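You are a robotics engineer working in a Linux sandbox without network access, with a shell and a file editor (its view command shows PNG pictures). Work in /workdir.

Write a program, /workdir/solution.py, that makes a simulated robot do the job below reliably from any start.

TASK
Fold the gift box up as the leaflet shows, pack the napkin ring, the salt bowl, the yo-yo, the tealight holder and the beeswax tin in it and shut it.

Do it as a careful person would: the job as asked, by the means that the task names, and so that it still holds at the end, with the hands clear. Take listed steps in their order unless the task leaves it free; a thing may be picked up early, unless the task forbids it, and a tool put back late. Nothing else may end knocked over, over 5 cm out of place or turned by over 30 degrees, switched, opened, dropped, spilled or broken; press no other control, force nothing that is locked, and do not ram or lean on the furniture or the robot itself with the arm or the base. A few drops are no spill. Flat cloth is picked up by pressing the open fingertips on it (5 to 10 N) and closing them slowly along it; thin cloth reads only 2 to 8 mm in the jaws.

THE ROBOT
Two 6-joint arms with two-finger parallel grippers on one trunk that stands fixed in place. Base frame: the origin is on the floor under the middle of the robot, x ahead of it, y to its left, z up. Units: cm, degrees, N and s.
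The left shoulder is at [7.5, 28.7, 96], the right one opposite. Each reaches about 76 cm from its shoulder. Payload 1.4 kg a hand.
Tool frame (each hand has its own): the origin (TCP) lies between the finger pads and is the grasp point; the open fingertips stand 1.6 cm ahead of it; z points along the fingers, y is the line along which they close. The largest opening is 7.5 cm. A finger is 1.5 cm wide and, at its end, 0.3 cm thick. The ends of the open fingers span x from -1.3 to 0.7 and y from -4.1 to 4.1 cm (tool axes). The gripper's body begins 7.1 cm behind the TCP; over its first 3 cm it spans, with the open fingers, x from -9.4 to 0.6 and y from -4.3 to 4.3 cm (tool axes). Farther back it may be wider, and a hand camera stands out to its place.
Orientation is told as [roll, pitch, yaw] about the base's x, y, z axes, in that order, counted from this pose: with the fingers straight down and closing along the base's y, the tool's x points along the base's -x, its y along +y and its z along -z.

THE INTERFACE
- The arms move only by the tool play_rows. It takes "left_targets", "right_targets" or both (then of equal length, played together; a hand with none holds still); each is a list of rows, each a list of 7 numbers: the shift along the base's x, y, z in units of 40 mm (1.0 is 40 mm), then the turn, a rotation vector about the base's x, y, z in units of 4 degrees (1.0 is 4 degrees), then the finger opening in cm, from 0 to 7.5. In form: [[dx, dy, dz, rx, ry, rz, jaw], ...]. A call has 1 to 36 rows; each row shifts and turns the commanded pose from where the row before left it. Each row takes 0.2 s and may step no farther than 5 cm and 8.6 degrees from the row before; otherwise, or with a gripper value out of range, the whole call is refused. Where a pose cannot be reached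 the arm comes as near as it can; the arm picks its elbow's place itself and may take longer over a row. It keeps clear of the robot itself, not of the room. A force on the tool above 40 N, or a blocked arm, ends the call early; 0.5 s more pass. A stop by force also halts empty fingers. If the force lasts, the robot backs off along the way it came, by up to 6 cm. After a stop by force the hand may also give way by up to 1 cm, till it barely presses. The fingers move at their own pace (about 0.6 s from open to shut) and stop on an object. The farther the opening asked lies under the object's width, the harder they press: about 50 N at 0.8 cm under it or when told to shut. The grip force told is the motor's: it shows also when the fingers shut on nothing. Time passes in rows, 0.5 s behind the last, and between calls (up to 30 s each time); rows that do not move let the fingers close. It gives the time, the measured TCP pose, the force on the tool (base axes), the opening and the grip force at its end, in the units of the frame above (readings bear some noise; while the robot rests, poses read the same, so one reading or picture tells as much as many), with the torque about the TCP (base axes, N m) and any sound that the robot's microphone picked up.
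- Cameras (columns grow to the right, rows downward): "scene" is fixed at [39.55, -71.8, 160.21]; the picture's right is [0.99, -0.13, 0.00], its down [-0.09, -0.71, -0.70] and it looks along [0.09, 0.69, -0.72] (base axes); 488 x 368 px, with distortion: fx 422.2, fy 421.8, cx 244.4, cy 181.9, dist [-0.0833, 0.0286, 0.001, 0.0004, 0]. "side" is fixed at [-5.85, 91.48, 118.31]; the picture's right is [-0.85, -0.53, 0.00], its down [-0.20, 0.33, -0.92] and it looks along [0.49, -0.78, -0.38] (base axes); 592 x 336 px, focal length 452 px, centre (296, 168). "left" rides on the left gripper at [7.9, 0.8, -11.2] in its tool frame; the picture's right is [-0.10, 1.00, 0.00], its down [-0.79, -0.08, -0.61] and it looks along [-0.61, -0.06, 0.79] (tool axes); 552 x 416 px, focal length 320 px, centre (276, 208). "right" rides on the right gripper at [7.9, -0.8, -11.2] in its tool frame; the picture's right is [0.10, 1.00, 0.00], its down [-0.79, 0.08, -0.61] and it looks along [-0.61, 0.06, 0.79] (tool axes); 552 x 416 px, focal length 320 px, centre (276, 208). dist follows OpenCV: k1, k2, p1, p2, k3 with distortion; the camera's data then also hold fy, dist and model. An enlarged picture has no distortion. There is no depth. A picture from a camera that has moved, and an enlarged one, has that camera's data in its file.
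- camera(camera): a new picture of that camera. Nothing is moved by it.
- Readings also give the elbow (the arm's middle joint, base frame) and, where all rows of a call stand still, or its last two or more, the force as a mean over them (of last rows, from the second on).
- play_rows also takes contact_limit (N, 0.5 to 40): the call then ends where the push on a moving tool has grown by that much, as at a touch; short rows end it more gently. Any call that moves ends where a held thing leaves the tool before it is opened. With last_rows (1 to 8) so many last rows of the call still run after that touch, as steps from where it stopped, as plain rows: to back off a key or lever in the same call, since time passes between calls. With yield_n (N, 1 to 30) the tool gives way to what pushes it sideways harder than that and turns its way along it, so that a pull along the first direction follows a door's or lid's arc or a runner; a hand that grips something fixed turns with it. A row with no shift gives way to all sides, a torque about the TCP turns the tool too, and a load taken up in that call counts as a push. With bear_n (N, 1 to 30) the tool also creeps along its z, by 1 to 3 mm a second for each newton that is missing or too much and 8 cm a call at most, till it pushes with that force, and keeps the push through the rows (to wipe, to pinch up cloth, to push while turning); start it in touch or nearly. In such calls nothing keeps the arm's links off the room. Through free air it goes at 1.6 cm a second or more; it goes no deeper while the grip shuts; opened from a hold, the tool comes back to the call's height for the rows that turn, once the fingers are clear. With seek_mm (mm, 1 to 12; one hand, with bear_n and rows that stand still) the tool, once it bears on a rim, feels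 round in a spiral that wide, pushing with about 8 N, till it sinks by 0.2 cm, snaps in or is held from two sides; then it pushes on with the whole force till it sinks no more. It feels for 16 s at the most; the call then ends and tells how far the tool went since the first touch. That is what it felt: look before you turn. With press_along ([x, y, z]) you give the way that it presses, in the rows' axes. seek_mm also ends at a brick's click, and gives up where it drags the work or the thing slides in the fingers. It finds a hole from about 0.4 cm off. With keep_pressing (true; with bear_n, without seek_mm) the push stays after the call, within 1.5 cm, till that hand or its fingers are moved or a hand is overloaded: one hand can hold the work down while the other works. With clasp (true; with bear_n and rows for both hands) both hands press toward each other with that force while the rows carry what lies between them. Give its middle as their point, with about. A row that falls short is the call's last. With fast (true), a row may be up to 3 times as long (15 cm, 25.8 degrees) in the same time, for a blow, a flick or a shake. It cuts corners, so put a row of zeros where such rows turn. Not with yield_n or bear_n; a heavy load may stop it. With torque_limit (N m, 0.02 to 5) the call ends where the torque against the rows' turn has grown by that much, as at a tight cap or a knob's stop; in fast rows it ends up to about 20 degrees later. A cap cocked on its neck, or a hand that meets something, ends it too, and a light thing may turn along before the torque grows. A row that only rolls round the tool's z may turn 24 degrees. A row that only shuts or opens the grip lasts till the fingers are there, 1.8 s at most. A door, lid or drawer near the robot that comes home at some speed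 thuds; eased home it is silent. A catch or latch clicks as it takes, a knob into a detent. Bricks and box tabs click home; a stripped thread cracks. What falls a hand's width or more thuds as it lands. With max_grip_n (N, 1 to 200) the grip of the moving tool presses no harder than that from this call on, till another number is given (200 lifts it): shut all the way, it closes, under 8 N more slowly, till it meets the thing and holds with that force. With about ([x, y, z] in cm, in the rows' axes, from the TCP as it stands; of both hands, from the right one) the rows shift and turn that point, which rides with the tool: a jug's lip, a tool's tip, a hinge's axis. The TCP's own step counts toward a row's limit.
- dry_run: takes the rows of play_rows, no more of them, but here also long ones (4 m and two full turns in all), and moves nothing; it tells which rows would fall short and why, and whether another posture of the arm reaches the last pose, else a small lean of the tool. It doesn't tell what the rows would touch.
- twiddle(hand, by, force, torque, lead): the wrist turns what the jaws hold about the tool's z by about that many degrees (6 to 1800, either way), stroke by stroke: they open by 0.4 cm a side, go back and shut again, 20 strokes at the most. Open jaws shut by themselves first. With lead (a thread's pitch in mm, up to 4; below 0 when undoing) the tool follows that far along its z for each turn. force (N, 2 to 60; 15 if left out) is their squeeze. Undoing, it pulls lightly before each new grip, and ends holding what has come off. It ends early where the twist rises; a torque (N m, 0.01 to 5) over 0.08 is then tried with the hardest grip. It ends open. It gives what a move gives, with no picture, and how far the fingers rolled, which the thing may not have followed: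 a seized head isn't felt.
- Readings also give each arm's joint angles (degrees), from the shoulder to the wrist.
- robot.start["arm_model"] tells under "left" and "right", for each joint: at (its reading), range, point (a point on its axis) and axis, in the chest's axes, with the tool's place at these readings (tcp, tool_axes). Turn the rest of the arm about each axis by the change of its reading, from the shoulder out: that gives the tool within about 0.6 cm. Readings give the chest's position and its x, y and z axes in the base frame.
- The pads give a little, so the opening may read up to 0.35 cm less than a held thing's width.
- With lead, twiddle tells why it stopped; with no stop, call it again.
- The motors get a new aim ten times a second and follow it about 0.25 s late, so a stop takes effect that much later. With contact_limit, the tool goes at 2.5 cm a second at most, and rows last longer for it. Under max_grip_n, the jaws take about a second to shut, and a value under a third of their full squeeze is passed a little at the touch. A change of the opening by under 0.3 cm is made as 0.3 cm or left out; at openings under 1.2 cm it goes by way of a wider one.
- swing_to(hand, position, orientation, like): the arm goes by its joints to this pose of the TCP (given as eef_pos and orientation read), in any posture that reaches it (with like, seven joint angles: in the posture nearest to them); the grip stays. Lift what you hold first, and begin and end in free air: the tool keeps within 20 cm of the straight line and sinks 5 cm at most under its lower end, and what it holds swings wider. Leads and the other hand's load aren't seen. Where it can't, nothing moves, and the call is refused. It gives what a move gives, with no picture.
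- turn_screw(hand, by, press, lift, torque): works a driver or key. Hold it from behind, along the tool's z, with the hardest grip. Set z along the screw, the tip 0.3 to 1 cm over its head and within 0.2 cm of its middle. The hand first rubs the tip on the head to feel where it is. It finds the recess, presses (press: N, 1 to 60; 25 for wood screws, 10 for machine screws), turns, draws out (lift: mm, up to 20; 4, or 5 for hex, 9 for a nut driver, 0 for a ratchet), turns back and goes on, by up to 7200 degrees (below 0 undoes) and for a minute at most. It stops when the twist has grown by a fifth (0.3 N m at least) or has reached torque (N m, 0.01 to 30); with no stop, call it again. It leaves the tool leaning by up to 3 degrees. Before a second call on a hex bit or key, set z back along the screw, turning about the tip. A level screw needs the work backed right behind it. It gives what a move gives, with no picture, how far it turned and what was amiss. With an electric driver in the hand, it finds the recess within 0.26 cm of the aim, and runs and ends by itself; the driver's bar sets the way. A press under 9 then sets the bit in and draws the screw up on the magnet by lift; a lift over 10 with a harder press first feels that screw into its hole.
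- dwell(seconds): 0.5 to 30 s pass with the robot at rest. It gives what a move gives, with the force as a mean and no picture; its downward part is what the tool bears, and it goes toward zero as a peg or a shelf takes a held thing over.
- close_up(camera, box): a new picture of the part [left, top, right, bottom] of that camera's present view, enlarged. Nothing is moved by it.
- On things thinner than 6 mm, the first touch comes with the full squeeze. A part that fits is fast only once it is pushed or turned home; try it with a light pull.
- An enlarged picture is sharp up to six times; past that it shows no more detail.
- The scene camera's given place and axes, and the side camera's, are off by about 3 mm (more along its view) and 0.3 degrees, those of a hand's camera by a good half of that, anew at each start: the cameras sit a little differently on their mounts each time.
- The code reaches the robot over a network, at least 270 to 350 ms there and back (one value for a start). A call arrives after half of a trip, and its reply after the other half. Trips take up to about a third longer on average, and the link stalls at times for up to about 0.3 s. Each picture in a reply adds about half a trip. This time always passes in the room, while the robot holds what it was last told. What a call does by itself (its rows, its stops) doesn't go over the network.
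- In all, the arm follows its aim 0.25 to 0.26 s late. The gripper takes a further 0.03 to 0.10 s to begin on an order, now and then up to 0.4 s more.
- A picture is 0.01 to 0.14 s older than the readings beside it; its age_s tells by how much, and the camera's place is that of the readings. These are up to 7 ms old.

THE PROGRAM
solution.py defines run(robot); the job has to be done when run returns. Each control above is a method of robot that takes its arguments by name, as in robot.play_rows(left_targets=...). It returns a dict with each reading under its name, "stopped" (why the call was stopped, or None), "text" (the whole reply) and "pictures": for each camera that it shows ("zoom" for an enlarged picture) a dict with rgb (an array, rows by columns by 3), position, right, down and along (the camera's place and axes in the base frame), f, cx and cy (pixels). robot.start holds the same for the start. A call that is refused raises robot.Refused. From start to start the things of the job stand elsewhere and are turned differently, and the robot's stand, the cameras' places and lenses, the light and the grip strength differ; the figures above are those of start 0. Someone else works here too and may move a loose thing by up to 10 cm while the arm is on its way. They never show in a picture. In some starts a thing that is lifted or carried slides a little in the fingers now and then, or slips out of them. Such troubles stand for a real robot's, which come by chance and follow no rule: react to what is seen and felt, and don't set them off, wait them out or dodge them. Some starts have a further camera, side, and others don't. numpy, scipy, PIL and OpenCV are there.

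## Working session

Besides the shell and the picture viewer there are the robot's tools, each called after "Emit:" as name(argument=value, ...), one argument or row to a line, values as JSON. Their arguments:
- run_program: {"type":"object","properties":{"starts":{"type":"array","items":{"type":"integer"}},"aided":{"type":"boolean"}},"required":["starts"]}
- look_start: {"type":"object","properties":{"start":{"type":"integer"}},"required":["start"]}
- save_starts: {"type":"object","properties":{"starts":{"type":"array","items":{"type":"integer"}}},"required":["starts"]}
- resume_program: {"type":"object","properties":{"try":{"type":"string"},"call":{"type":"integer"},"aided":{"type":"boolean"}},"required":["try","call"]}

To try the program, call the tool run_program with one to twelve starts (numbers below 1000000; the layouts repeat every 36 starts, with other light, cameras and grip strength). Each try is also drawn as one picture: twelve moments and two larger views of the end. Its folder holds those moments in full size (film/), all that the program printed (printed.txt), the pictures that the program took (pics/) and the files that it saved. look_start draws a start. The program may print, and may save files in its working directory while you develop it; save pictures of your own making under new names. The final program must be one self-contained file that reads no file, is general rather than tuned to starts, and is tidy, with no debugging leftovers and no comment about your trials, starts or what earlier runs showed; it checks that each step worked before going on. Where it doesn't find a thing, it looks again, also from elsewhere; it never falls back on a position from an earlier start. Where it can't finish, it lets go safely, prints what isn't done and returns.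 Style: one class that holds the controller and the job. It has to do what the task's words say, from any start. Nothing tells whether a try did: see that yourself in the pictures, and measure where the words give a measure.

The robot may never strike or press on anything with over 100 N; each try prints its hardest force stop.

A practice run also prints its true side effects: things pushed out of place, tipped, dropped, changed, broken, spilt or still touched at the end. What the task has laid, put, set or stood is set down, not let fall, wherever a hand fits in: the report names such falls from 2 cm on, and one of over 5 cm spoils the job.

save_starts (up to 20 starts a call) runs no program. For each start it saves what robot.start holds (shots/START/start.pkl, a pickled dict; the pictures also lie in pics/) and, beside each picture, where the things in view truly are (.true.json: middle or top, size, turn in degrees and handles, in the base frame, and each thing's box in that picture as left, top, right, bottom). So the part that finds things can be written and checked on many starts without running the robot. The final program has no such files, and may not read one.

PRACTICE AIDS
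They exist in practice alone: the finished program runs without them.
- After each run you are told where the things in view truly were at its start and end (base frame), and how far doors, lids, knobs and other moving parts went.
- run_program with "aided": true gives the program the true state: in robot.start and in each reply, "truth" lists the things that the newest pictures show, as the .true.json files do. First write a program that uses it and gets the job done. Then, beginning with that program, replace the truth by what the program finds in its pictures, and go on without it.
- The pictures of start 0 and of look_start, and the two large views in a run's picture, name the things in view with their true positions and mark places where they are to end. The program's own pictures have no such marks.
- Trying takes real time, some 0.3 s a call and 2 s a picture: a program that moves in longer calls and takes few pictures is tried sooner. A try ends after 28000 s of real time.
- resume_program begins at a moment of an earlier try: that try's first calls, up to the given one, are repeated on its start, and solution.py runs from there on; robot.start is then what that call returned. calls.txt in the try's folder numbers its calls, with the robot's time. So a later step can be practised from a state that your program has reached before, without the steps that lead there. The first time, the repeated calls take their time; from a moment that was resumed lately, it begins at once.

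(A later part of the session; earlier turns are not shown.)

View /workdir/runs/120_start1012/film.png

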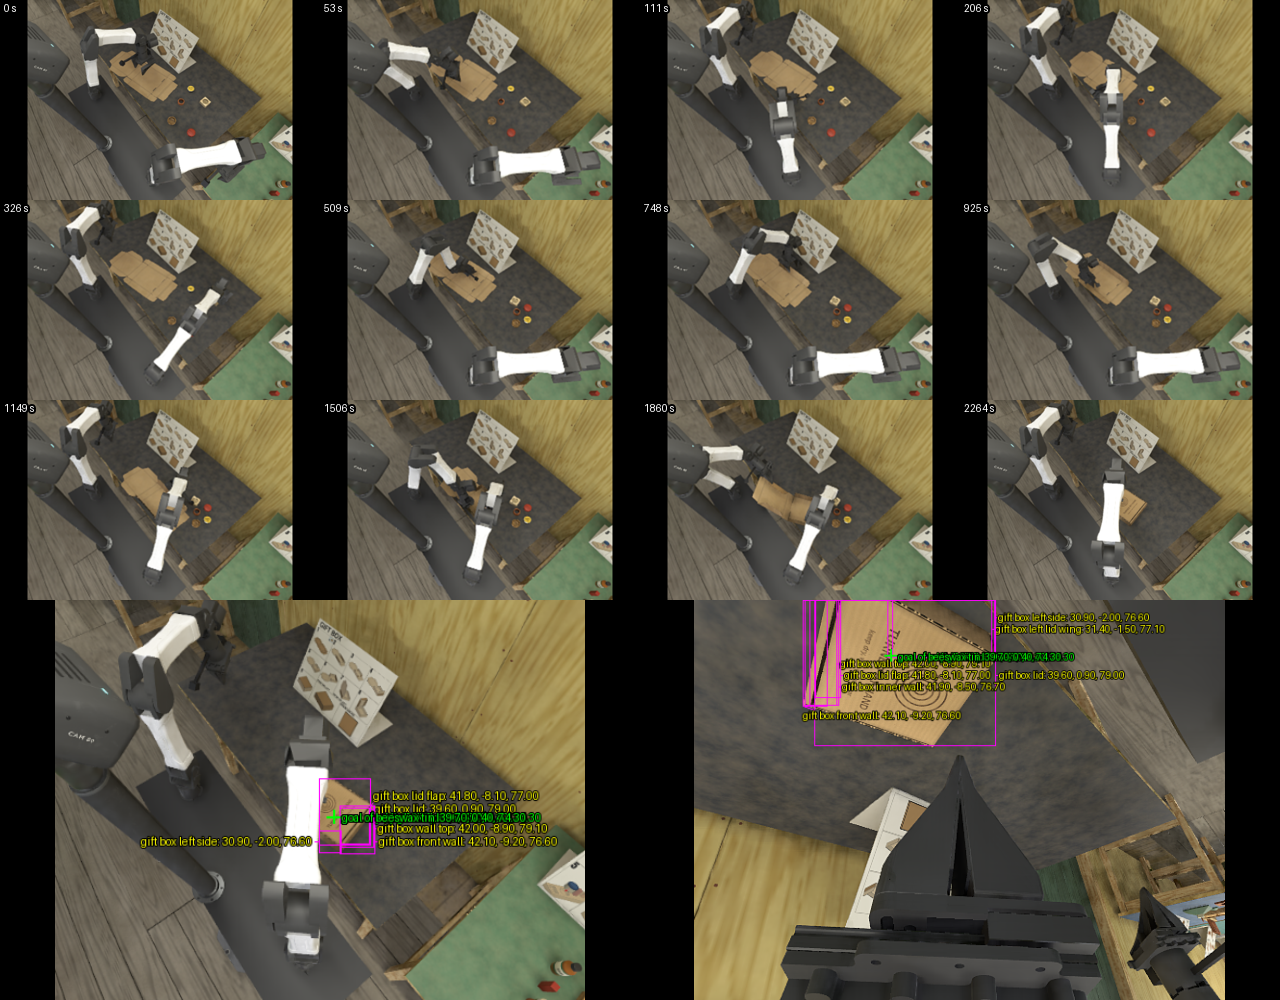

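```bash
cd /workdir && sed -n 1,375p solution.py
```

```text
"""Folds the gift box up from its flat blank, packs the five gifts in it and shuts it.

Lengths are in cm, angles in degrees, forces in N; poses are 4 x 4 matrices. The box frame lies
under the middle of the box's floor, with y toward the lid and z up.
"""
import contextlib
import itertools
import re
from types import SimpleNamespace

import cv2
import numpy as np
from scipy import ndimage
from scipy.optimize import least_squares, linear_sum_assignment
from scipy.spatial import cKDTree
from scipy.spatial.transform import Rotation


# ---------------------------------------------------------------------------------- geometry

def sin(deg):
    return np.sin(np.radians(deg))


def cos(deg):
    return np.cos(np.radians(deg))


def atan2(y, x):
    return np.degrees(np.arctan2(y, x))


def norm(v):
    return np.linalg.norm(v, axis=-1)


def unit(v):
    return np.asarray(v, float) / (norm(v)[..., None] + 1e-12)


def spin(axis, deg):
    """Rotation about coordinate axis 0, 1 or 2; deg may be an array."""
    i, j = (axis + 1) % 3, (axis + 2) % 3
    R = np.zeros(np.shape(deg) + (3, 3))
    R[..., axis, axis] = 1
    R[..., i, i] = R[..., j, j] = cos(deg)
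    R[..., j, i] = sin(deg)
    R[..., i, j] = -R[..., j, i]
    return R


def rx(deg):
    return spin(0, deg)


def ry(deg):
    return spin(1, deg)


def rz(deg):
    return spin(2, deg)


def from_vector(deg):
    return Rotation.from_rotvec(np.radians(deg)).as_matrix()


def to_vector(R):
    return np.degrees(Rotation.from_matrix(R).as_rotvec())


def pose(R=np.eye(3), p=(0, 0, 0)):
    M = np.zeros(np.broadcast_shapes(np.shape(R)[:-2], np.shape(p)[:-1]) + (4, 4))
    M[..., :3, :3], M[..., :3, 3], M[..., 3, 3] = R, p, 1
    return M


def inv(M):
    return np.linalg.inv(M)


def apply(M, points):
    return (M[..., :3, :3] @ np.asarray(points, float)[..., None])[..., 0] + M[..., :3, 3]


def nudge(x):
    """The pose given by a shift and a rotation vector."""
    return pose(from_vector(x[3:6]), x[:3])


def offset(M):
    """The shift and the rotation vector of a pose."""
    return np.concatenate([M[..., :3, 3], to_vector(M[..., :3, :3])], -1)


def yaw_of(M):
    return atan2(M[1, 0], M[0, 0])


def axes(z, y):
    """The rotation with this z axis and a y axis as near as can be to the given one."""
    z = unit(z)
    x = unit(np.cross(y, z))
    return np.stack([x, np.cross(z, x), z], -1)


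def pointing(azimuth, dip, roll):
    """Fingers toward the azimuth and dip below level; at roll 0 the hand's camera is on top."""
    return rz(azimuth) @ ry(dip) @ rx(roll) @ axes((1, 0, 0), (0, -1, 0))


def upright(flip, roll=0, pitch=0):
    """Fingers down and closing along x, then pitched about x and rolled about y."""
    return ry(roll) @ rx(pitch) @ axes((0, 0, -1), (flip, 0, 0))


def facing(hand, roll=0):
    """Fingers closing along x and slanting toward the other hand, so that both fit side by side."""
    return upright(SIGN[hand], roll, -30 * SIGN[hand])


def astride(yaw=0, lean=0, pitch=0):
    """Fingers down and closing along y, then turned about z, leant toward -x and pitched about x."""
    return rx(pitch) @ ry(-lean) @ rz(90 + yaw) @ upright(1)


def segment_gap(a, b, c, d):
    """Distance between the segments ab and cd."""
    u, v, w = b - a, d - c, a - c
    uu, uv, vv, uw, vw = ((p * q).sum(-1) for p, q in ((u, u), (u, v), (v, v), (u, w), (v, w)))
    s = np.clip((uv * vw - vv * uw) / (uu * vv - uv * uv + 1e-9), 0, 1)
    t = np.clip((uv * s + vw) / (vv + 1e-9), 0, 1)
    s = np.clip((uv * t - uw) / (uu + 1e-9), 0, 1)
    return norm(w + s[..., None] * u - t[..., None] * v)


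# ---------------------------------------------------------------------------------- the arms

HANDS = ('left', 'right')
OTHER = {'left': 'right', 'right': 'left'}
SIGN = {'left': 1, 'right': -1}
SHOULDER = {hand: np.array((5.99, 30 * g, 96)) for hand, g in SIGN.items()}
TABLE = 74.0
TIP = 1.35                                   # where the fingertips touch, ahead of the TCP
FINGERS_DOWN = np.diag([-1.0, 1, -1])
LOWEST = np.array([-148, -88, 22, -88, 2, -118.0])
HIGHEST = np.array([173, 118, 175, 88, 178, 118.0])
STIFFNESS = np.array([80, 80, 80, 10, 10, 10.0])                 # N m per radian
FRICTION_LAG = np.array([0.17, 0.36, 0.27, 0.21, 0.24, 0.24])    # how far each joint trails
MOUNT = {hand: pose(axes((-0.61, -0.06 * g, 0.791), (-0.787, -0.077 * g, -0.612)),
                    (7.9, 0.8 * g, -11.25)) for hand, g in SIGN.items()}
# Calibration of one arm: 6 joint offsets, 4 sags under gravity, shoulder pose, camera mount.
USUAL_ERROR = np.r_[np.zeros(6), 0.06, 0.05, 0.45, 1.0, 0, 0, -0.2, 0, -1.3, 0, np.zeros(6)]
ERROR_SPREAD = np.r_[0.6, 1, 1, 2.5, 1.5, 3, 0.04, 0.1, 0.3, 0.4, 1, 0.5, 0.5, 0.2, 0.6, 0.2,
                     0.17, 0.17, 0.22, 0.17, 0.17, 0.17]
# Capsules round an arm: link, the two ends, radius. The last four are the fingers' edges.
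CAPSULES = [(1, (0, 0, 0), (0, 0.4, 28.2), 7.4), (2, (0, 0, 6.6), (25.9, 0, 7.5), 3.7),
            (3, (-1, 0, 2), (7.3, 0, 7), 3.2), (3, (0.9, -1.1, 0.5), (0.9, 1.1, 0.5), 4.0),
            (6, (-4.5, 0, -16.8), (-4.5, 0, -13), 2.6), (6, (-1.2, 0, -13.8), (9.5, 0, -11.2), 0.6),
            (6, (-0.5, -4.8, -9), (-0.5, 4.8, -9), 0.5), (6, (-9, -4.6, -8.6), (-9, 4.6, -8.6), 0.3)]
CAPSULES += [(6, (0, 0, 1), (x, 2.3 * g, -5.8), 0.2) for g in (1, -1) for x in (0.6, -9)]
BASE_PLATE = np.array([list(itertools.product((x, x + 5), (y, y + 6), (79, 87)))
                       for x in (2, 7, 12) for y in range(-42, 42, 6)])
CAPSULE_LINK, CAPSULE_A, CAPSULE_B, RADIUS = map(np.array, zip(*CAPSULES))


def links(hand, q):
    """Poses of the six links and of the tool at the joint angles q."""
    g = SIGN[hand]
    q = np.moveaxis(np.asarray(q, float), -1, 0)
    chain = [pose(rz(-g * q[0]), SHOULDER[hand])]
    for R, p in ((ry(q[1]), (2, 0, 0)), (ry(q[2] - 90), (0, 0, 26.4)), (ry(q[3]), (24.5, 0, 6)),
                 (rz(g * (q[4] - 90)), (7.4, 0, 0)), (rx(-g * q[5]), (0, 0, 0)),
                 (ry(90), (16.62, 0, -4.4))):
        chain.append(chain[-1] @ pose(R, p))
    return np.stack(chain, -3)


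def tool(hand, q):
    return links(hand, q)[..., 6, :, :]


def joint_axes(hand, chain):
    g = SIGN[hand]
    local = np.array([(0, 0, -g), (0, 1, 0), (0, 1, 0), (0, 1, 0), (0, 0, g), (-g, 0, 0)], float)
    return (chain[..., :6, :3, :3] @ local[..., None])[..., 0]


def joints(hand, M):
    """Joint angles for a tool pose, and their least margin to a limit (below 0: out of reach)."""
    g = SIGN[hand]
    upper, fore = 26.4, np.hypot(24.5, 6)
    x, y, z = np.moveaxis(apply(M, (-4.4, 0, -16.62)) - SHOULDER[hand], -1, 0)
    turn = atan2(y, x)
    R = rz(-turn) @ M[..., :3, :3] @ ry(-90)
    swing = np.degrees(np.arcsin(np.clip(R[..., 1, 0], -1, 1)))
    dip = (atan2(-R[..., 2, 0], R[..., 0, 0]) + 90) % 360 - 90
    R = rz(-swing) @ ry(-dip) @ R
    out, up = np.hypot(x, y) - 2 - 7.4 * cos(dip), z + 7.4 * sin(dip)
    reach = np.hypot(out, up)
    bend = np.degrees(np.arccos(np.clip((reach**2 - upper**2 - fore**2) / (2 * upper * fore), -1, 1)))
    lift = atan2(out, up) - atan2(fore * sin(bend), upper + fore * cos(bend))
    elbow = bend + atan2(6, 24.5)
    q = np.stack([-g * turn, lift, elbow, dip - lift - elbow + 90, 90 + g * swing,
                  -g * atan2(R[..., 2, 1], R[..., 1, 1])], -1)
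    beyond = np.maximum(reach - upper - fore, 0)
    return q, np.minimum(q - LOWEST, HIGHEST - q).min(-1) - 8 * beyond


def bearing(hand, q, at, push):
    """The angles to command for the soft joints to stay at q while the point at pushes."""
    chain = links(hand, q)
    levers = np.cross(joint_axes(hand, chain), at[..., None, :] - chain[..., :6, :3, 3]) / 100
    return q + np.degrees((levers @ push[..., None])[..., 0] / STIFFNESS)


def true_tool(hand, q, error):
    """Where the tool really is when the motors read q, given the arm's calibration."""
    chain = links(hand, q)
    weights = np.array([1.3, 0.85, 0.5, 0.4, 0.8]) * 0.0981
    middles = apply(chain[..., 1:6, :, :], [(0, 0, 13), (12, 0, 5), (6, 0, 5), (0, 0, 0), (6, 0, 0)])
    turn = joint_axes(hand, chain)
    bent = q + error[:6]
    for j in range(1, 5):
        lever = ((middles - chain[..., j, None, :3, 3]) * weights[:, None])[..., j - 1:, :].sum(-2)
        bent[..., j] += error[5 + j] * np.cross(lever, turn[..., j, :])[..., 2]
    return pose(p=SHOULDER[hand]) @ nudge(error[10:16]) @ pose(p=-SHOULDER[hand]) @ tool(hand, bent)


def true_camera(hand, q, error):
    return true_tool(hand, q, error) @ MOUNT[hand] @ nudge(error[16:])


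def capsules(hand, q, width):
    """The two ends of each of the arm's capsules."""
    chain = links(hand, q)[..., CAPSULE_LINK, :, :]
    spread = np.outer([0] * 8 + [1, 1, -1, -1], (0, width / 2, 0))
    return apply(chain, CAPSULE_A + spread), apply(chain, CAPSULE_B + spread)


def body_gap(hand, a, b):
    """Clearance of an arm's capsules from the robot's body, and of its wrist from the shoulder's axis."""
    points = np.linspace(a[..., 2:, :], b[..., 2:, :], 9)
    beyond = np.stack([points[..., 0] - 16.3, abs(points[..., 2] - 82.85) - 3.45], -1)
    plate = (norm(np.maximum(beyond, 0)) + np.minimum(beyond.max(-1), 0)).min(0) - RADIUS[2:]
    mast = segment_gap(a, b, np.array((1.8, 0, 86)), np.array((1.8, 0, 150))) - RADIUS - 2
    pedestal = segment_gap(a, b, SHOULDER[hand] - (0, 0, 10), SHOULDER[hand]) - RADIUS - 5.7
    upper = segment_gap(a, b, a[..., :1, :], b[..., :1, :]) - RADIUS - 4.8
    overhead = norm((a - SHOULDER[hand])[..., 3:4, :2]) - 6
    return np.concatenate([plate, mast[..., 1:], pedestal[..., 2:], upper[..., 3:], overhead], -1).min(-1)


def hand_gap(hand, M, width, points):
    """Clearance of the fingers, the gripper's body and its camera from a cloud of points."""
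    local = (points - M[..., None, :3, 3]) @ M[..., :3, :3]
    x, y, z = np.moveaxis(local, -1, 0)
    back, out = TIP - z, abs(y) - width / 2
    finger = np.max([-out, 0.96 * (out - 0.3 - 0.27 * back), x - 0.6,
                     -0.77 * (x + 0.6 + 0.84 * back), -back, back - 8.7], 0)
    body = np.max([x - 0.6, -9.4 - x, abs(y) - 5.3, z + 7.1, -10.2 - z], 0)
    camera = norm(local - MOUNT[hand][:3, 3]) - 2
    return np.min([finger, body, camera], 0).min(-1)


# ----------------------------------------------------------------------------------- the box

THICKNESS = 0.3
WALL = 4.88
STANDING = 55                                # a side that has come up this far can be handled
FLANK = {-1: 'left', 1: 'right'}
END = {-1: 'front', 1: 'back'}


def cut_panels():
    """For each panel: its parent, its hinge (a point, the axis, the way it folds), its outline."""
    def mirrored(*half):
        return list(half) + [(-x, y) for x, y in half[::-1]]

    panels = {
        'floor': (None, None, mirrored((9.15, -9.65), (9.15, 9.65))),
        'front': ('floor', (0, -9.65, 0, -1), mirrored((9.25, -14.57), (9.25, -9.65))),
        'top': ('front', (0, -14.57, 0, -1), mirrored((8.86, -15.24), (8.86, -14.57))),
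        'inner': ('top', (0, -15.24, 0, -1), mirrored((8.58, -19.83), (8.86, -15.24))),
        'back': ('floor', (0, 9.65, 0, 1), mirrored((9.14, 9.65), (9.14, 14.55))),
        'lid': ('back', (0, 14.55, 0, 1), mirrored((8.74, 14.55), (8.74, 32.9))),
        'flap': ('lid', (0, 32.9, 0, 1), mirrored((8.22, 32.9), (7.04, 36.97)))}
    for g, flank in FLANK.items():
        for name, parent, hinge, outline in (
                ('side', 'floor', (9.15 * g, 0, 1, -g),
                 [(9.15, -9.33), (14.03, -9.33), (14.03, 9.33), (9.15, 9.33)]),
                ('front ear', f'{flank} side', (0, -9.33, 0, -1),
                 [(9.46, -9.33), (9.46, -15.21), (12.83, -15.21), (13.84, -13.19), (13.84, -9.33)]),
                ('back ear', f'{flank} side', (0, 9.33, 0, 1),
                 [(13.84, 9.33), (13.84, 13.02), (12.84, 15.04), (9.45, 15.04), (9.45, 9.33)]),
                ('wing', 'lid', (8.7 * g, 0, 1, -g),
                 [(8.74, 15.18), (9.97, 15.64), (11.19, 16.83), (12.79, 19.66), (12.79, 30.66),
                  (8.74, 32.24)]),
                ('tab', 'inner', (0, 0, 0, 1),
                 [(3.3, -19.83), (3.5, -20.12), (6.5, -20.12), (6.7, -19.83)])):
            panels[f'{flank} {name}'] = (parent, hinge, [(g * x, y) for x, y in outline])
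    return panels


def sample_panels():
    """Rows of (panel, x, y, ...) for the panels' corners, their edges (with direction), their faces."""
    corners, edges, faces = [], [], []
    for k, (_, _, outline) in enumerate(PANELS.values()):
        outline = np.array(outline, np.float32)
        corners += [(k, x, y, z) for x, y in outline for z in (0, THICKNESS)]
        for a, b in zip(outline, np.roll(outline, -1, 0)):
            count = int(norm(b - a) / 0.45)
            edges += [(k, *(a + (i + 0.5) / count * (b - a)), 0, *unit(b - a), 0) for i in range(count)]
        spans = [np.linspace(lo, hi, int((hi - lo) / 1.5) + 2)
                 for lo, hi in zip(outline.min(0), outline.max(0))]
        faces += [(k, x, y, THICKNESS / 2) for x, y in itertools.product(*spans)
                  if cv2.pointPolygonTest(outline, (float(x), float(y)), True) > -0.5]
    return [(np.array(rows)[:, 0].astype(int), np.array(rows)[:, 1:]) for rows in (corners, edges, faces)]


PANELS = cut_panels()
TRAY = {name: 90 for name in PANELS if name.endswith(('side', 'ear', 'front', 'top', 'inner'))}
INDEX = {name: k for k, name in enumerate(PANELS)}
(CORNER_PANEL, CORNERS), (EDGE_PANEL, EDGES), (FACE_PANEL, FACES) = sample_panels()


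def panel_poses(folds):
    """For each panel, the pose that takes it from the flat blank to its folded place."""
    poses = [np.eye(4)]
    for name, (parent, (x, y, axis, way), _) in list(PANELS.items())[1:]:
        R, pivot = spin(axis, way * folds.get(name, 0)), np.array((x, y, THICKNESS / 2))
        poses.append(poses[INDEX[parent]] @ pose(R, pivot - R @ pivot))
    return np.array(poses)


def on_table(x, y, yaw=0):
    return pose(rz(yaw), (x, y, TABLE))


def station(x, y, yaw, tilt=0):
    """The pose of the tray when it rests on its front edge, with that edge's middle at x, y."""
    return on_table(x, y, yaw) @ pose(rx(tilt)) @ pose(p=(0, 9.8, 0))


def box_points(box, folds):
    return apply(box @ panel_poses(folds)[FACE_PANEL], FACES)


# --------------------------------------------------------------------------------- the gifts

def turned(*profile):
    return np.array([(r * cos(a), r * sin(a), z) for r, z in profile for a in range(0, 360, 20)])


# For each gift, in the order of packing: its width, the hull of what shows against the table, its
# looks and how much they vary. Looks are the logs of red over green, of green over blue and of
# green, all taken against the table's colour, the area covered, and how crowded the surroundings are.
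GIFTS = {
    'napkin ring': dict(width=4.5, hull=turned((2.1, 0), (2.3, 1.2), (2.1, 2.4)),
                        looks=(0.39, 0.33, -0.04, 18, 0), vary=(0.08, 0.09, 0.25, 8, 0.16)),
    'tealight holder': dict(width=5.4, square=True,
                            hull=np.array(list(itertools.product((-2.7, 2.7), (-2.7, 2.7), (0, 2.4)))),
                            looks=(0.05, 0.17, 0.68, 30.5, 0), vary=(0.035, 0.07, 0.22, 3.5, 0.13)),
    'salt bowl': dict(width=5.25, hull=turned((1.9, 0), (2.55, 1.2), (2.65, 2.3)),
                      looks=(0.21, 0.39, 0.15, 28, 0), vary=(0.04, 0.07, 0.22, 3.5, 0.16)),
    'yo-yo': dict(width=5.2, hull=turned((2.1, 0), (2.6, 0.4), (2.6, 2), (2.1, 2.4)),
                  looks=(0.72, 0.19, -0.09, 27, 0), vary=(0.12, 0.06, 0.2, 4, 0.2)),
    'beeswax tin': dict(width=5.0, hull=turned((2.45, 2)),
                        looks=(0.05, 0.55, 0.82, 20.3, 0), vary=(0.07, 0.28, 0.22, 3.5, 0.16))}


def unlikeness(looks, name):
    """Under about 3 where a thing of these looks may be this gift."""
    return norm((looks - GIFTS[name]['looks']) / GIFTS[name]['vary'])

# ---------------------------------------------------------------------------------- pictures
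```

```bash
cd /workdir && sed -n 645,952p solution.py
```

```text
Key = dict


class GiftBoxJob:
    """The controller of both arms, and the job.

    A hand moves from key to key. A key may give, in self.frame: at or by (where the tip is to be),
    R (the tool's axes) and push (a force to bear with); also tip (x on the fingertip, and which
    finger: -1, 1, or 0 for midway), width (the opening) and squeeze (how far under it the jaws are
    sent); and its pace: speed (cm a row), turn (degrees a row) and rows (the least number).
    """

    def __init__(self, robot):
        self.robot = robot
        self.reply = robot.start
        self.frame = np.eye(4)
        self.error = {hand: USUAL_ERROR.copy() for hand in HANDS}
        self.command = {hand: self.reading(hand) for hand in HANDS}
        self.unsure = set()                  # hands whose commanded pose is known only roughly
        self.aim, self.sent, self.posture = {}, {}, {}
        self.heading = {hand: np.zeros(6) for hand in HANDS}
        self.heard = []
        for hand in HANDS:
            self.adopt(hand)
        self.colours = {}
        self.box = None
        self.folds = {}
        self.gifts = {}
        self.packed = set()
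        self.carrier = None
        self.tray_held = False
        self.bare = self.edge = self.end = None
        self.backdrop = np.array(list(itertools.product([52], range(-24, 57, 3), range(74, 105, 3))))

    # -------------------------------------------------------------------------------- moving

    def reading(self, hand):
        turn = Rotation.from_euler('xyz', self.reply[hand + '_orientation'], degrees=True)
        return pose(turn.as_matrix() @ FINGERS_DOWN, self.reply[hand + '_eef_pos'])

    def angles(self, hand):
        return joints(hand, self.reading(hand))[0]

    def opening(self, hand):
        return float(np.clip(self.reply[hand + '_gripper_width'], 0, 7.5))

    def place_of(self, hand):
        return true_tool(hand, self.angles(hand), self.error[hand])

    def adopt(self, hand):
        """Takes where the hand is as where it is meant to be; a grip is kept."""
        width = self.opening(hand)
        squeeze = 1.3 * (self.reply[hand + '_gripper_force'] > 4)
        self.aim[hand] = dict(pose=self.place_of(hand), width=width, squeeze=squeeze, tip=(0, 0), push=np.zeros(3))
        self.posture[hand] = self.angles(hand)
        self.sent[hand] = (self.reading(hand), max(width - squeeze, 0))

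    def motor_angles(self, hand, wanted):
        """What the motors have to read for the tool truly to be at the wanted pose."""
        asked = wanted
        for _ in range(3):
            got = true_tool(hand, joints(hand, asked)[0], self.error[hand])
            asked = pose(wanted[..., :3, :3] @ inv(got[..., :3, :3]) @ asked[..., :3, :3],
                         (asked + wanted - got)[..., :3, 3])
        return joints(hand, asked)

    @staticmethod
    def tip_point(tip, width):
        return np.array((tip[0], tip[1] * width / 2, TIP))

    def resolve(self, aim, key):
        """The aim that a key leads to from the given one."""
        new = {**aim, **{name: key[name] for name in ('width', 'squeeze', 'tip') if name in key}}
        turn = self.frame[:3, :3]
        R = turn @ key['R'] if 'R' in key else aim['pose'][:3, :3]
        at = apply(aim['pose'], self.tip_point(new['tip'], aim['width'])) + turn @ key.get('by', (0, 0, 0))
        if 'at' in key:
            at = apply(self.frame, key['at'])
        new['pose'] = pose(R, at - R @ self.tip_point(new['tip'], new['width']))
        if 'push' in key:
            new['push'] = turn @ key['push']
        return new

    @staticmethod
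    def rows_needed(start, end, key):
        step = offset(inv(start['pose']) @ end['pose'])
        return int(np.ceil(max(norm(step[:3]) / key.get('speed', 2), norm(step[3:]) / key.get('turn', 6),
                               norm(end['push'] - start['push']) / 3, key.get('rows', 1)) - 1e-6))

    def target(self, hand, start, end, share):
        """The pose and opening to command this far between two aims.

        The soft joints are led by what the push will bend them and by what friction holds back.
        """
        def mix(a, b):
            return a + share * (b - a)

        tips = [self.tip_point(end['tip'], aim['width']) for aim in (start, end)]
        R = start['pose'][:3, :3]
        R = R @ from_vector(share * to_vector(R.T @ end['pose'][:3, :3]))
        at = mix(apply(start['pose'], tips[0]), apply(end['pose'], tips[1]))
        q, margin = self.motor_angles(hand, pose(R, at - R @ mix(*tips)))
        if margin < -15:
            raise RuntimeError(f"the {hand} hand can't reach")
        q = np.clip(bearing(hand, q, at, mix(start['push'], end['push'])), LOWEST, HIGHEST)
        self.heading[hand] = np.clip(self.heading[hand] + (q - self.posture[hand]) / 0.08, -1, 1)
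        self.posture[hand] = q
        jaw = float(np.clip(mix(start['width'], end['width']) - end['squeeze'], 0, 7.5))
        if abs(jaw - self.sent[hand][1]) < 0.299 and 0 < jaw < 7.5:
            jaw = self.sent[hand][1]
        self.sent[hand] = (tool(hand, q + FRICTION_LAG * self.heading[hand]), jaw)
        return self.sent[hand]

    def row(self, hand, goal, jaw):
        """The row that takes the commanded pose to the goal, rounded as the robot rounds it."""
        now = self.command[hand]
        shift, turn = goal[:3, 3] - now[:3, 3], to_vector(goal[:3, :3] @ now[:3, :3].T)
        shift = np.round(shift * 4.9 / max(norm(shift), 4.9), 2)
        turn = np.round(turn * 8.4 / max(norm(turn), 8.4), 1)
        self.command[hand] = pose(from_vector(turn) @ now[:3, :3], now[:3, 3] + shift)
        return np.r_[shift / 4, turn / 4, jaw].tolist()

    def send(self, targets, **limits):
        """Makes one call; tells why it ended early, if it did."""
        rows = {hand + '_targets': [self.row(hand, *t) for t in targets[hand]] for hand in targets}
        self.reply = self.robot.play_rows(**rows, **limits)
        self.heard += re.findall(r'\w+', str(self.reply.get('heard') or ''))
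        short = re.search(r'\w+ hand out of reach.*?row (\d+).*', self.reply['text'])
        if self.reply['stopped']:
            self.command = {hand: self.reading(hand) for hand in HANDS}
        elif short:
            self.command.update({hand: targets[hand][int(short[1]) - 1][0] for hand in targets})
            self.unsure.update(targets)
        return self.reply['stopped'] or short and short[0]

    def play(self, targets, **limits):
        """Plays the targets, call by call.

        Card slipping from the jaws is no reason to stop, nor is a row that falls a little short.
        """
        done, lost, count = 0, 0, len(next(iter(targets.values())))
        while done < count:
            trouble = self.send({hand: targets[hand][done:done + 36] for hand in targets}, **limits)
            if not trouble:
                done += 36
                continue
            short = re.search(r'short by ([\d.]+) cm and ([\d.]+)', trouble)
            lost += float(short[1]) + float(short[2]) / 8 if short else 0
            if lost > 1.6 or not (short or 'left the tool' in trouble):
                raise RuntimeError(re.split('[;,]', trouble)[0])
            row = re.search(r'row (\d+)', trouble)
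            done += max(int(row[1]) - 1, 1) if row else 1
            for idle in set(HANDS) - set(targets):
                self.send({idle: [self.sent[idle]]})

    def move_both(self, paths, hold=0, **limits):
        """Moves the hands through their lists of keys in step, then holds for so many rows."""
        targets = {hand: [] for hand in paths}
        try:
            for keys in itertools.zip_longest(*paths.values(), fillvalue={}):
                ends = {hand: self.resolve(self.aim[hand], key) for hand, key in zip(paths, keys)}
                count = max(self.rows_needed(self.aim[h], ends[h], key) for h, key in zip(paths, keys))
                for hand, i in itertools.product(paths, range(1, count + 1)):
                    targets[hand].append(self.target(hand, self.aim[hand], ends[hand], i / count))
                self.aim.update(ends)
            self.play({hand: rows + rows[-1:] * hold for hand, rows in targets.items()}, **limits)
        except (RuntimeError, self.robot.Refused):
            for hand in HANDS:
                self.adopt(hand)
            raise

    def move(self, hand, *keys, **options):
        self.move_both({hand: keys}, **options)

    def wait(self, seconds):
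        self.reply = self.robot.dwell(seconds=seconds)

    def touch_down(self, hand, at, force):
        """Sets the tip down gently from above, then bears on it."""
        self.move(hand, Key(at=np.add(at, (0, 0, 1))), Key(by=(0, 0, -1.2), speed=0.4),
                  Key(at=at, push=(0, 0, -force)))

    def let_go(self, hand):
        """Eases off, opens a little and withdraws upward."""
        up = self.frame[2, :3]
        width = self.opening(hand)
        self.tray_held &= hand == 'left'
        self.move(hand, Key(push=(0, 0, 0)), Key(by=0.3 * up),
                  Key(tip=(0, 0), width=min(width + 3, 7.5), squeeze=0, rows=3), Key(by=7 * up))

    def free_hands(self):
        """Sets down whatever is held, lets go of it and withdraws."""
        for hand in HANDS:
            with contextlib.suppress(RuntimeError, self.robot.Refused):
                if self.aim[hand]['squeeze'] and self.carrier == hand:
                    self.frame = np.eye(4)
                    height = self.place_of(hand)[2, 3] - TABLE - TIP
                    self.move(hand, Key(by=(0, 0, 0.5 - height), speed=0.4), contact_limit=6)
                elif hand == 'right' and self.tray_held:
                    self.bring_tray(*self.last_station(), 0)
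            with contextlib.suppress(RuntimeError, self.robot.Refused):
                q = joints(hand, self.place_of(hand))[0]
                if self.clearance(hand, q[None], self.opening(hand), self.obstacles())[0, 1:3].min() < 2:
                    self.let_go(hand)
        self.carrier = None

    def obstacles(self):
        """A cloud of points on all that stands on the table."""
        rim = np.array([(3 * cos(a), 3 * sin(a), 2.5) for a in range(0, 360, 45)] + [(0, 0, 2.5)])
        clouds = [self.backdrop] + [apply(place, rim) for place in self.gifts.values()]
        return np.vstack(clouds if self.box is None else clouds + [box_points(self.box, self.folds)])

    def clearance(self, hand, q, width, points):
        """For each posture, its gaps to the robot's body, the table, the points and the other arm."""
        a, b = capsules(hand, q, width)
        other = OTHER[hand]
        c, d = capsules(other, joints(other, self.aim[other]['pose'])[0], self.opening(other))
        arms = segment_gap(a[:, :, None], b[:, :, None], c, d) - RADIUS[:, None] - RADIUS
        thin = points[::4]
        wrist = segment_gap(a[:, 1:6, None], b[:, 1:6, None], thin, thin) - RADIUS[1:6, None]
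        things = np.minimum(wrist.min((1, 2)), hand_gap(hand, tool(hand, q), width, points))
        table = (np.minimum(a, b)[..., 2] - RADIUS).min(1) - TABLE
        return np.stack([body_gap(hand, a, b), table, things, arms.min((1, 2))], 1)

    def plan(self, hand, start, goal, width):
        """A list of postures that leads clear of everything from the start to the goal."""
        points = self.obstacles()
        ends = self.clearance(hand, np.array([start, goal]), width, points)
        needed = np.minimum(ends.min(0) - 0.3, (2.5, 5.5, 2, 3.5))

        def line(a, b, step):
            return np.linspace(a, b, int(abs(b - a).max() / step) + 2)

        def free(a, b):
            return all((self.clearance(hand, line(a, b, step), width, points) >= needed).all()
                       for step in (15, 2.5))

        def nearest(tree, q):
            return min(tree, key=lambda branch: norm(branch[-1] - q))

        random = np.random.default_rng(0)
        trees, way = ([[start]], [[goal]]), [start, goal] if free(start, goal) else None
        for i in range(0 if way else 2500):
            guess = (start + goal) / 2 + random.normal(size=6) * min(10 + i, 50)
            guess = np.clip(guess, LOWEST + 9, HIGHEST - 9)
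            branch = nearest(trees[i % 2], guess)
            guess = branch[-1] + (guess - branch[-1]) * 20 / max(abs(guess - branch[-1]).max(), 20)
            if free(branch[-1], guess):
                trees[i % 2].append(branch + [guess])
                meeting = nearest(trees[1 - i % 2], guess)
                if free(meeting[-1], guess):
                    way = (branch + [guess] + meeting[::-1])[::-1 if i % 2 else 1]
                    break
        if not way:
            raise RuntimeError(f'the {hand} arm finds no free way')
        postures = []
        while len(way) > 1:
            j = next(j for j in range(len(way) - 1, 0, -1) if j == 1 or free(way[0], way[j]))
            postures += list(line(way[0], way[j], 6)[1:])
            way = way[j:]
        return postures

    def travel(self, hand, key):
        """Takes the hand through free air to a key."""
        aim, goal = self.aim[hand], self.resolve(self.aim[hand], key)
        end, margin = joints(hand, goal['pose'])
        if margin < -4:
            raise RuntimeError(f"the {hand} hand can't reach")
        way = self.plan(hand, joints(hand, aim['pose'])[0], end, aim['width'])
        keys = [Key(R=M[:3, :3], at=apply(M, (0, 0, TIP)), tip=(0, 0), speed=4.5, turn=8.3)
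                for M in inv(self.frame) @ tool(hand, np.array(way))]
        self.move(hand, *keys[:-1], Key(keys[-1], rows=3), key)
        asked = self.sent[hand][0]
        astray = offset(inv(asked) @ self.reading(hand))
        if hand in self.unsure or norm(astray[:3]) > 0.9 or norm(astray[3:]) > 2:
            turn = Rotation.from_matrix(asked[:3, :3] @ FINGERS_DOWN).as_euler('xyz', degrees=True)
            self.reply = self.robot.swing_to(hand=hand, position=asked[:3, 3].tolist(),
                                             orientation=turn.tolist(),
                                             like=np.insert(self.posture[hand], 2, 0).tolist())
            self.command[hand] = asked
            self.unsure.discard(hand)

    def take_posture(self, hand, q, **jaws):
        M = inv(self.frame) @ tool(hand, q)
        self.travel(hand, Key(R=M[:3, :3], at=apply(M, (0, 0, TIP)), tip=(0, 0), **jaws))

    def park(self, hand):
        """Takes the arm out of the other one's way."""
        rest = np.array((-35.0, 5, 90, 65, 90, 0))
        if abs(joints(hand, self.aim[hand]['pose'])[0] - rest).max() > 10:
            self.take_posture(hand, rest)

    def ease(self, hand, keys):
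        """How much room the arm has at the tightest of these keys; the fingers may touch things."""
        aims = list(itertools.accumulate(keys, self.resolve, initial=self.aim[hand]))[1:]
        poses = np.array([aim['pose'] for aim in aims])
        q, margin = joints(hand, poses)
        if margin.min() < -5:
            return margin.min() / 4
        a, b = capsules(hand, q, aims[0]['width'])
        points = self.obstacles()[::2]
        things = segment_gap(a[:, 1:6, None], b[:, 1:6, None], points, points) - RADIUS[1:6, None]
        table = np.minimum(a, b)[:, :6, 2] - RADIUS[:6] - TABLE
        q, margin = self.motor_angles(hand, poses)
        q = np.r_[q, bearing(hand, q, poses[:, :3, 3], np.array([aim['push'] for aim in aims]))]
        body = body_gap(hand, *capsules(hand, q, aims[0]['width']))
        return min(margin.min() / 4, body.min() - 0.7, things.min(), table.min())
    # -------------------------------------------------------------------------------- seeing
```

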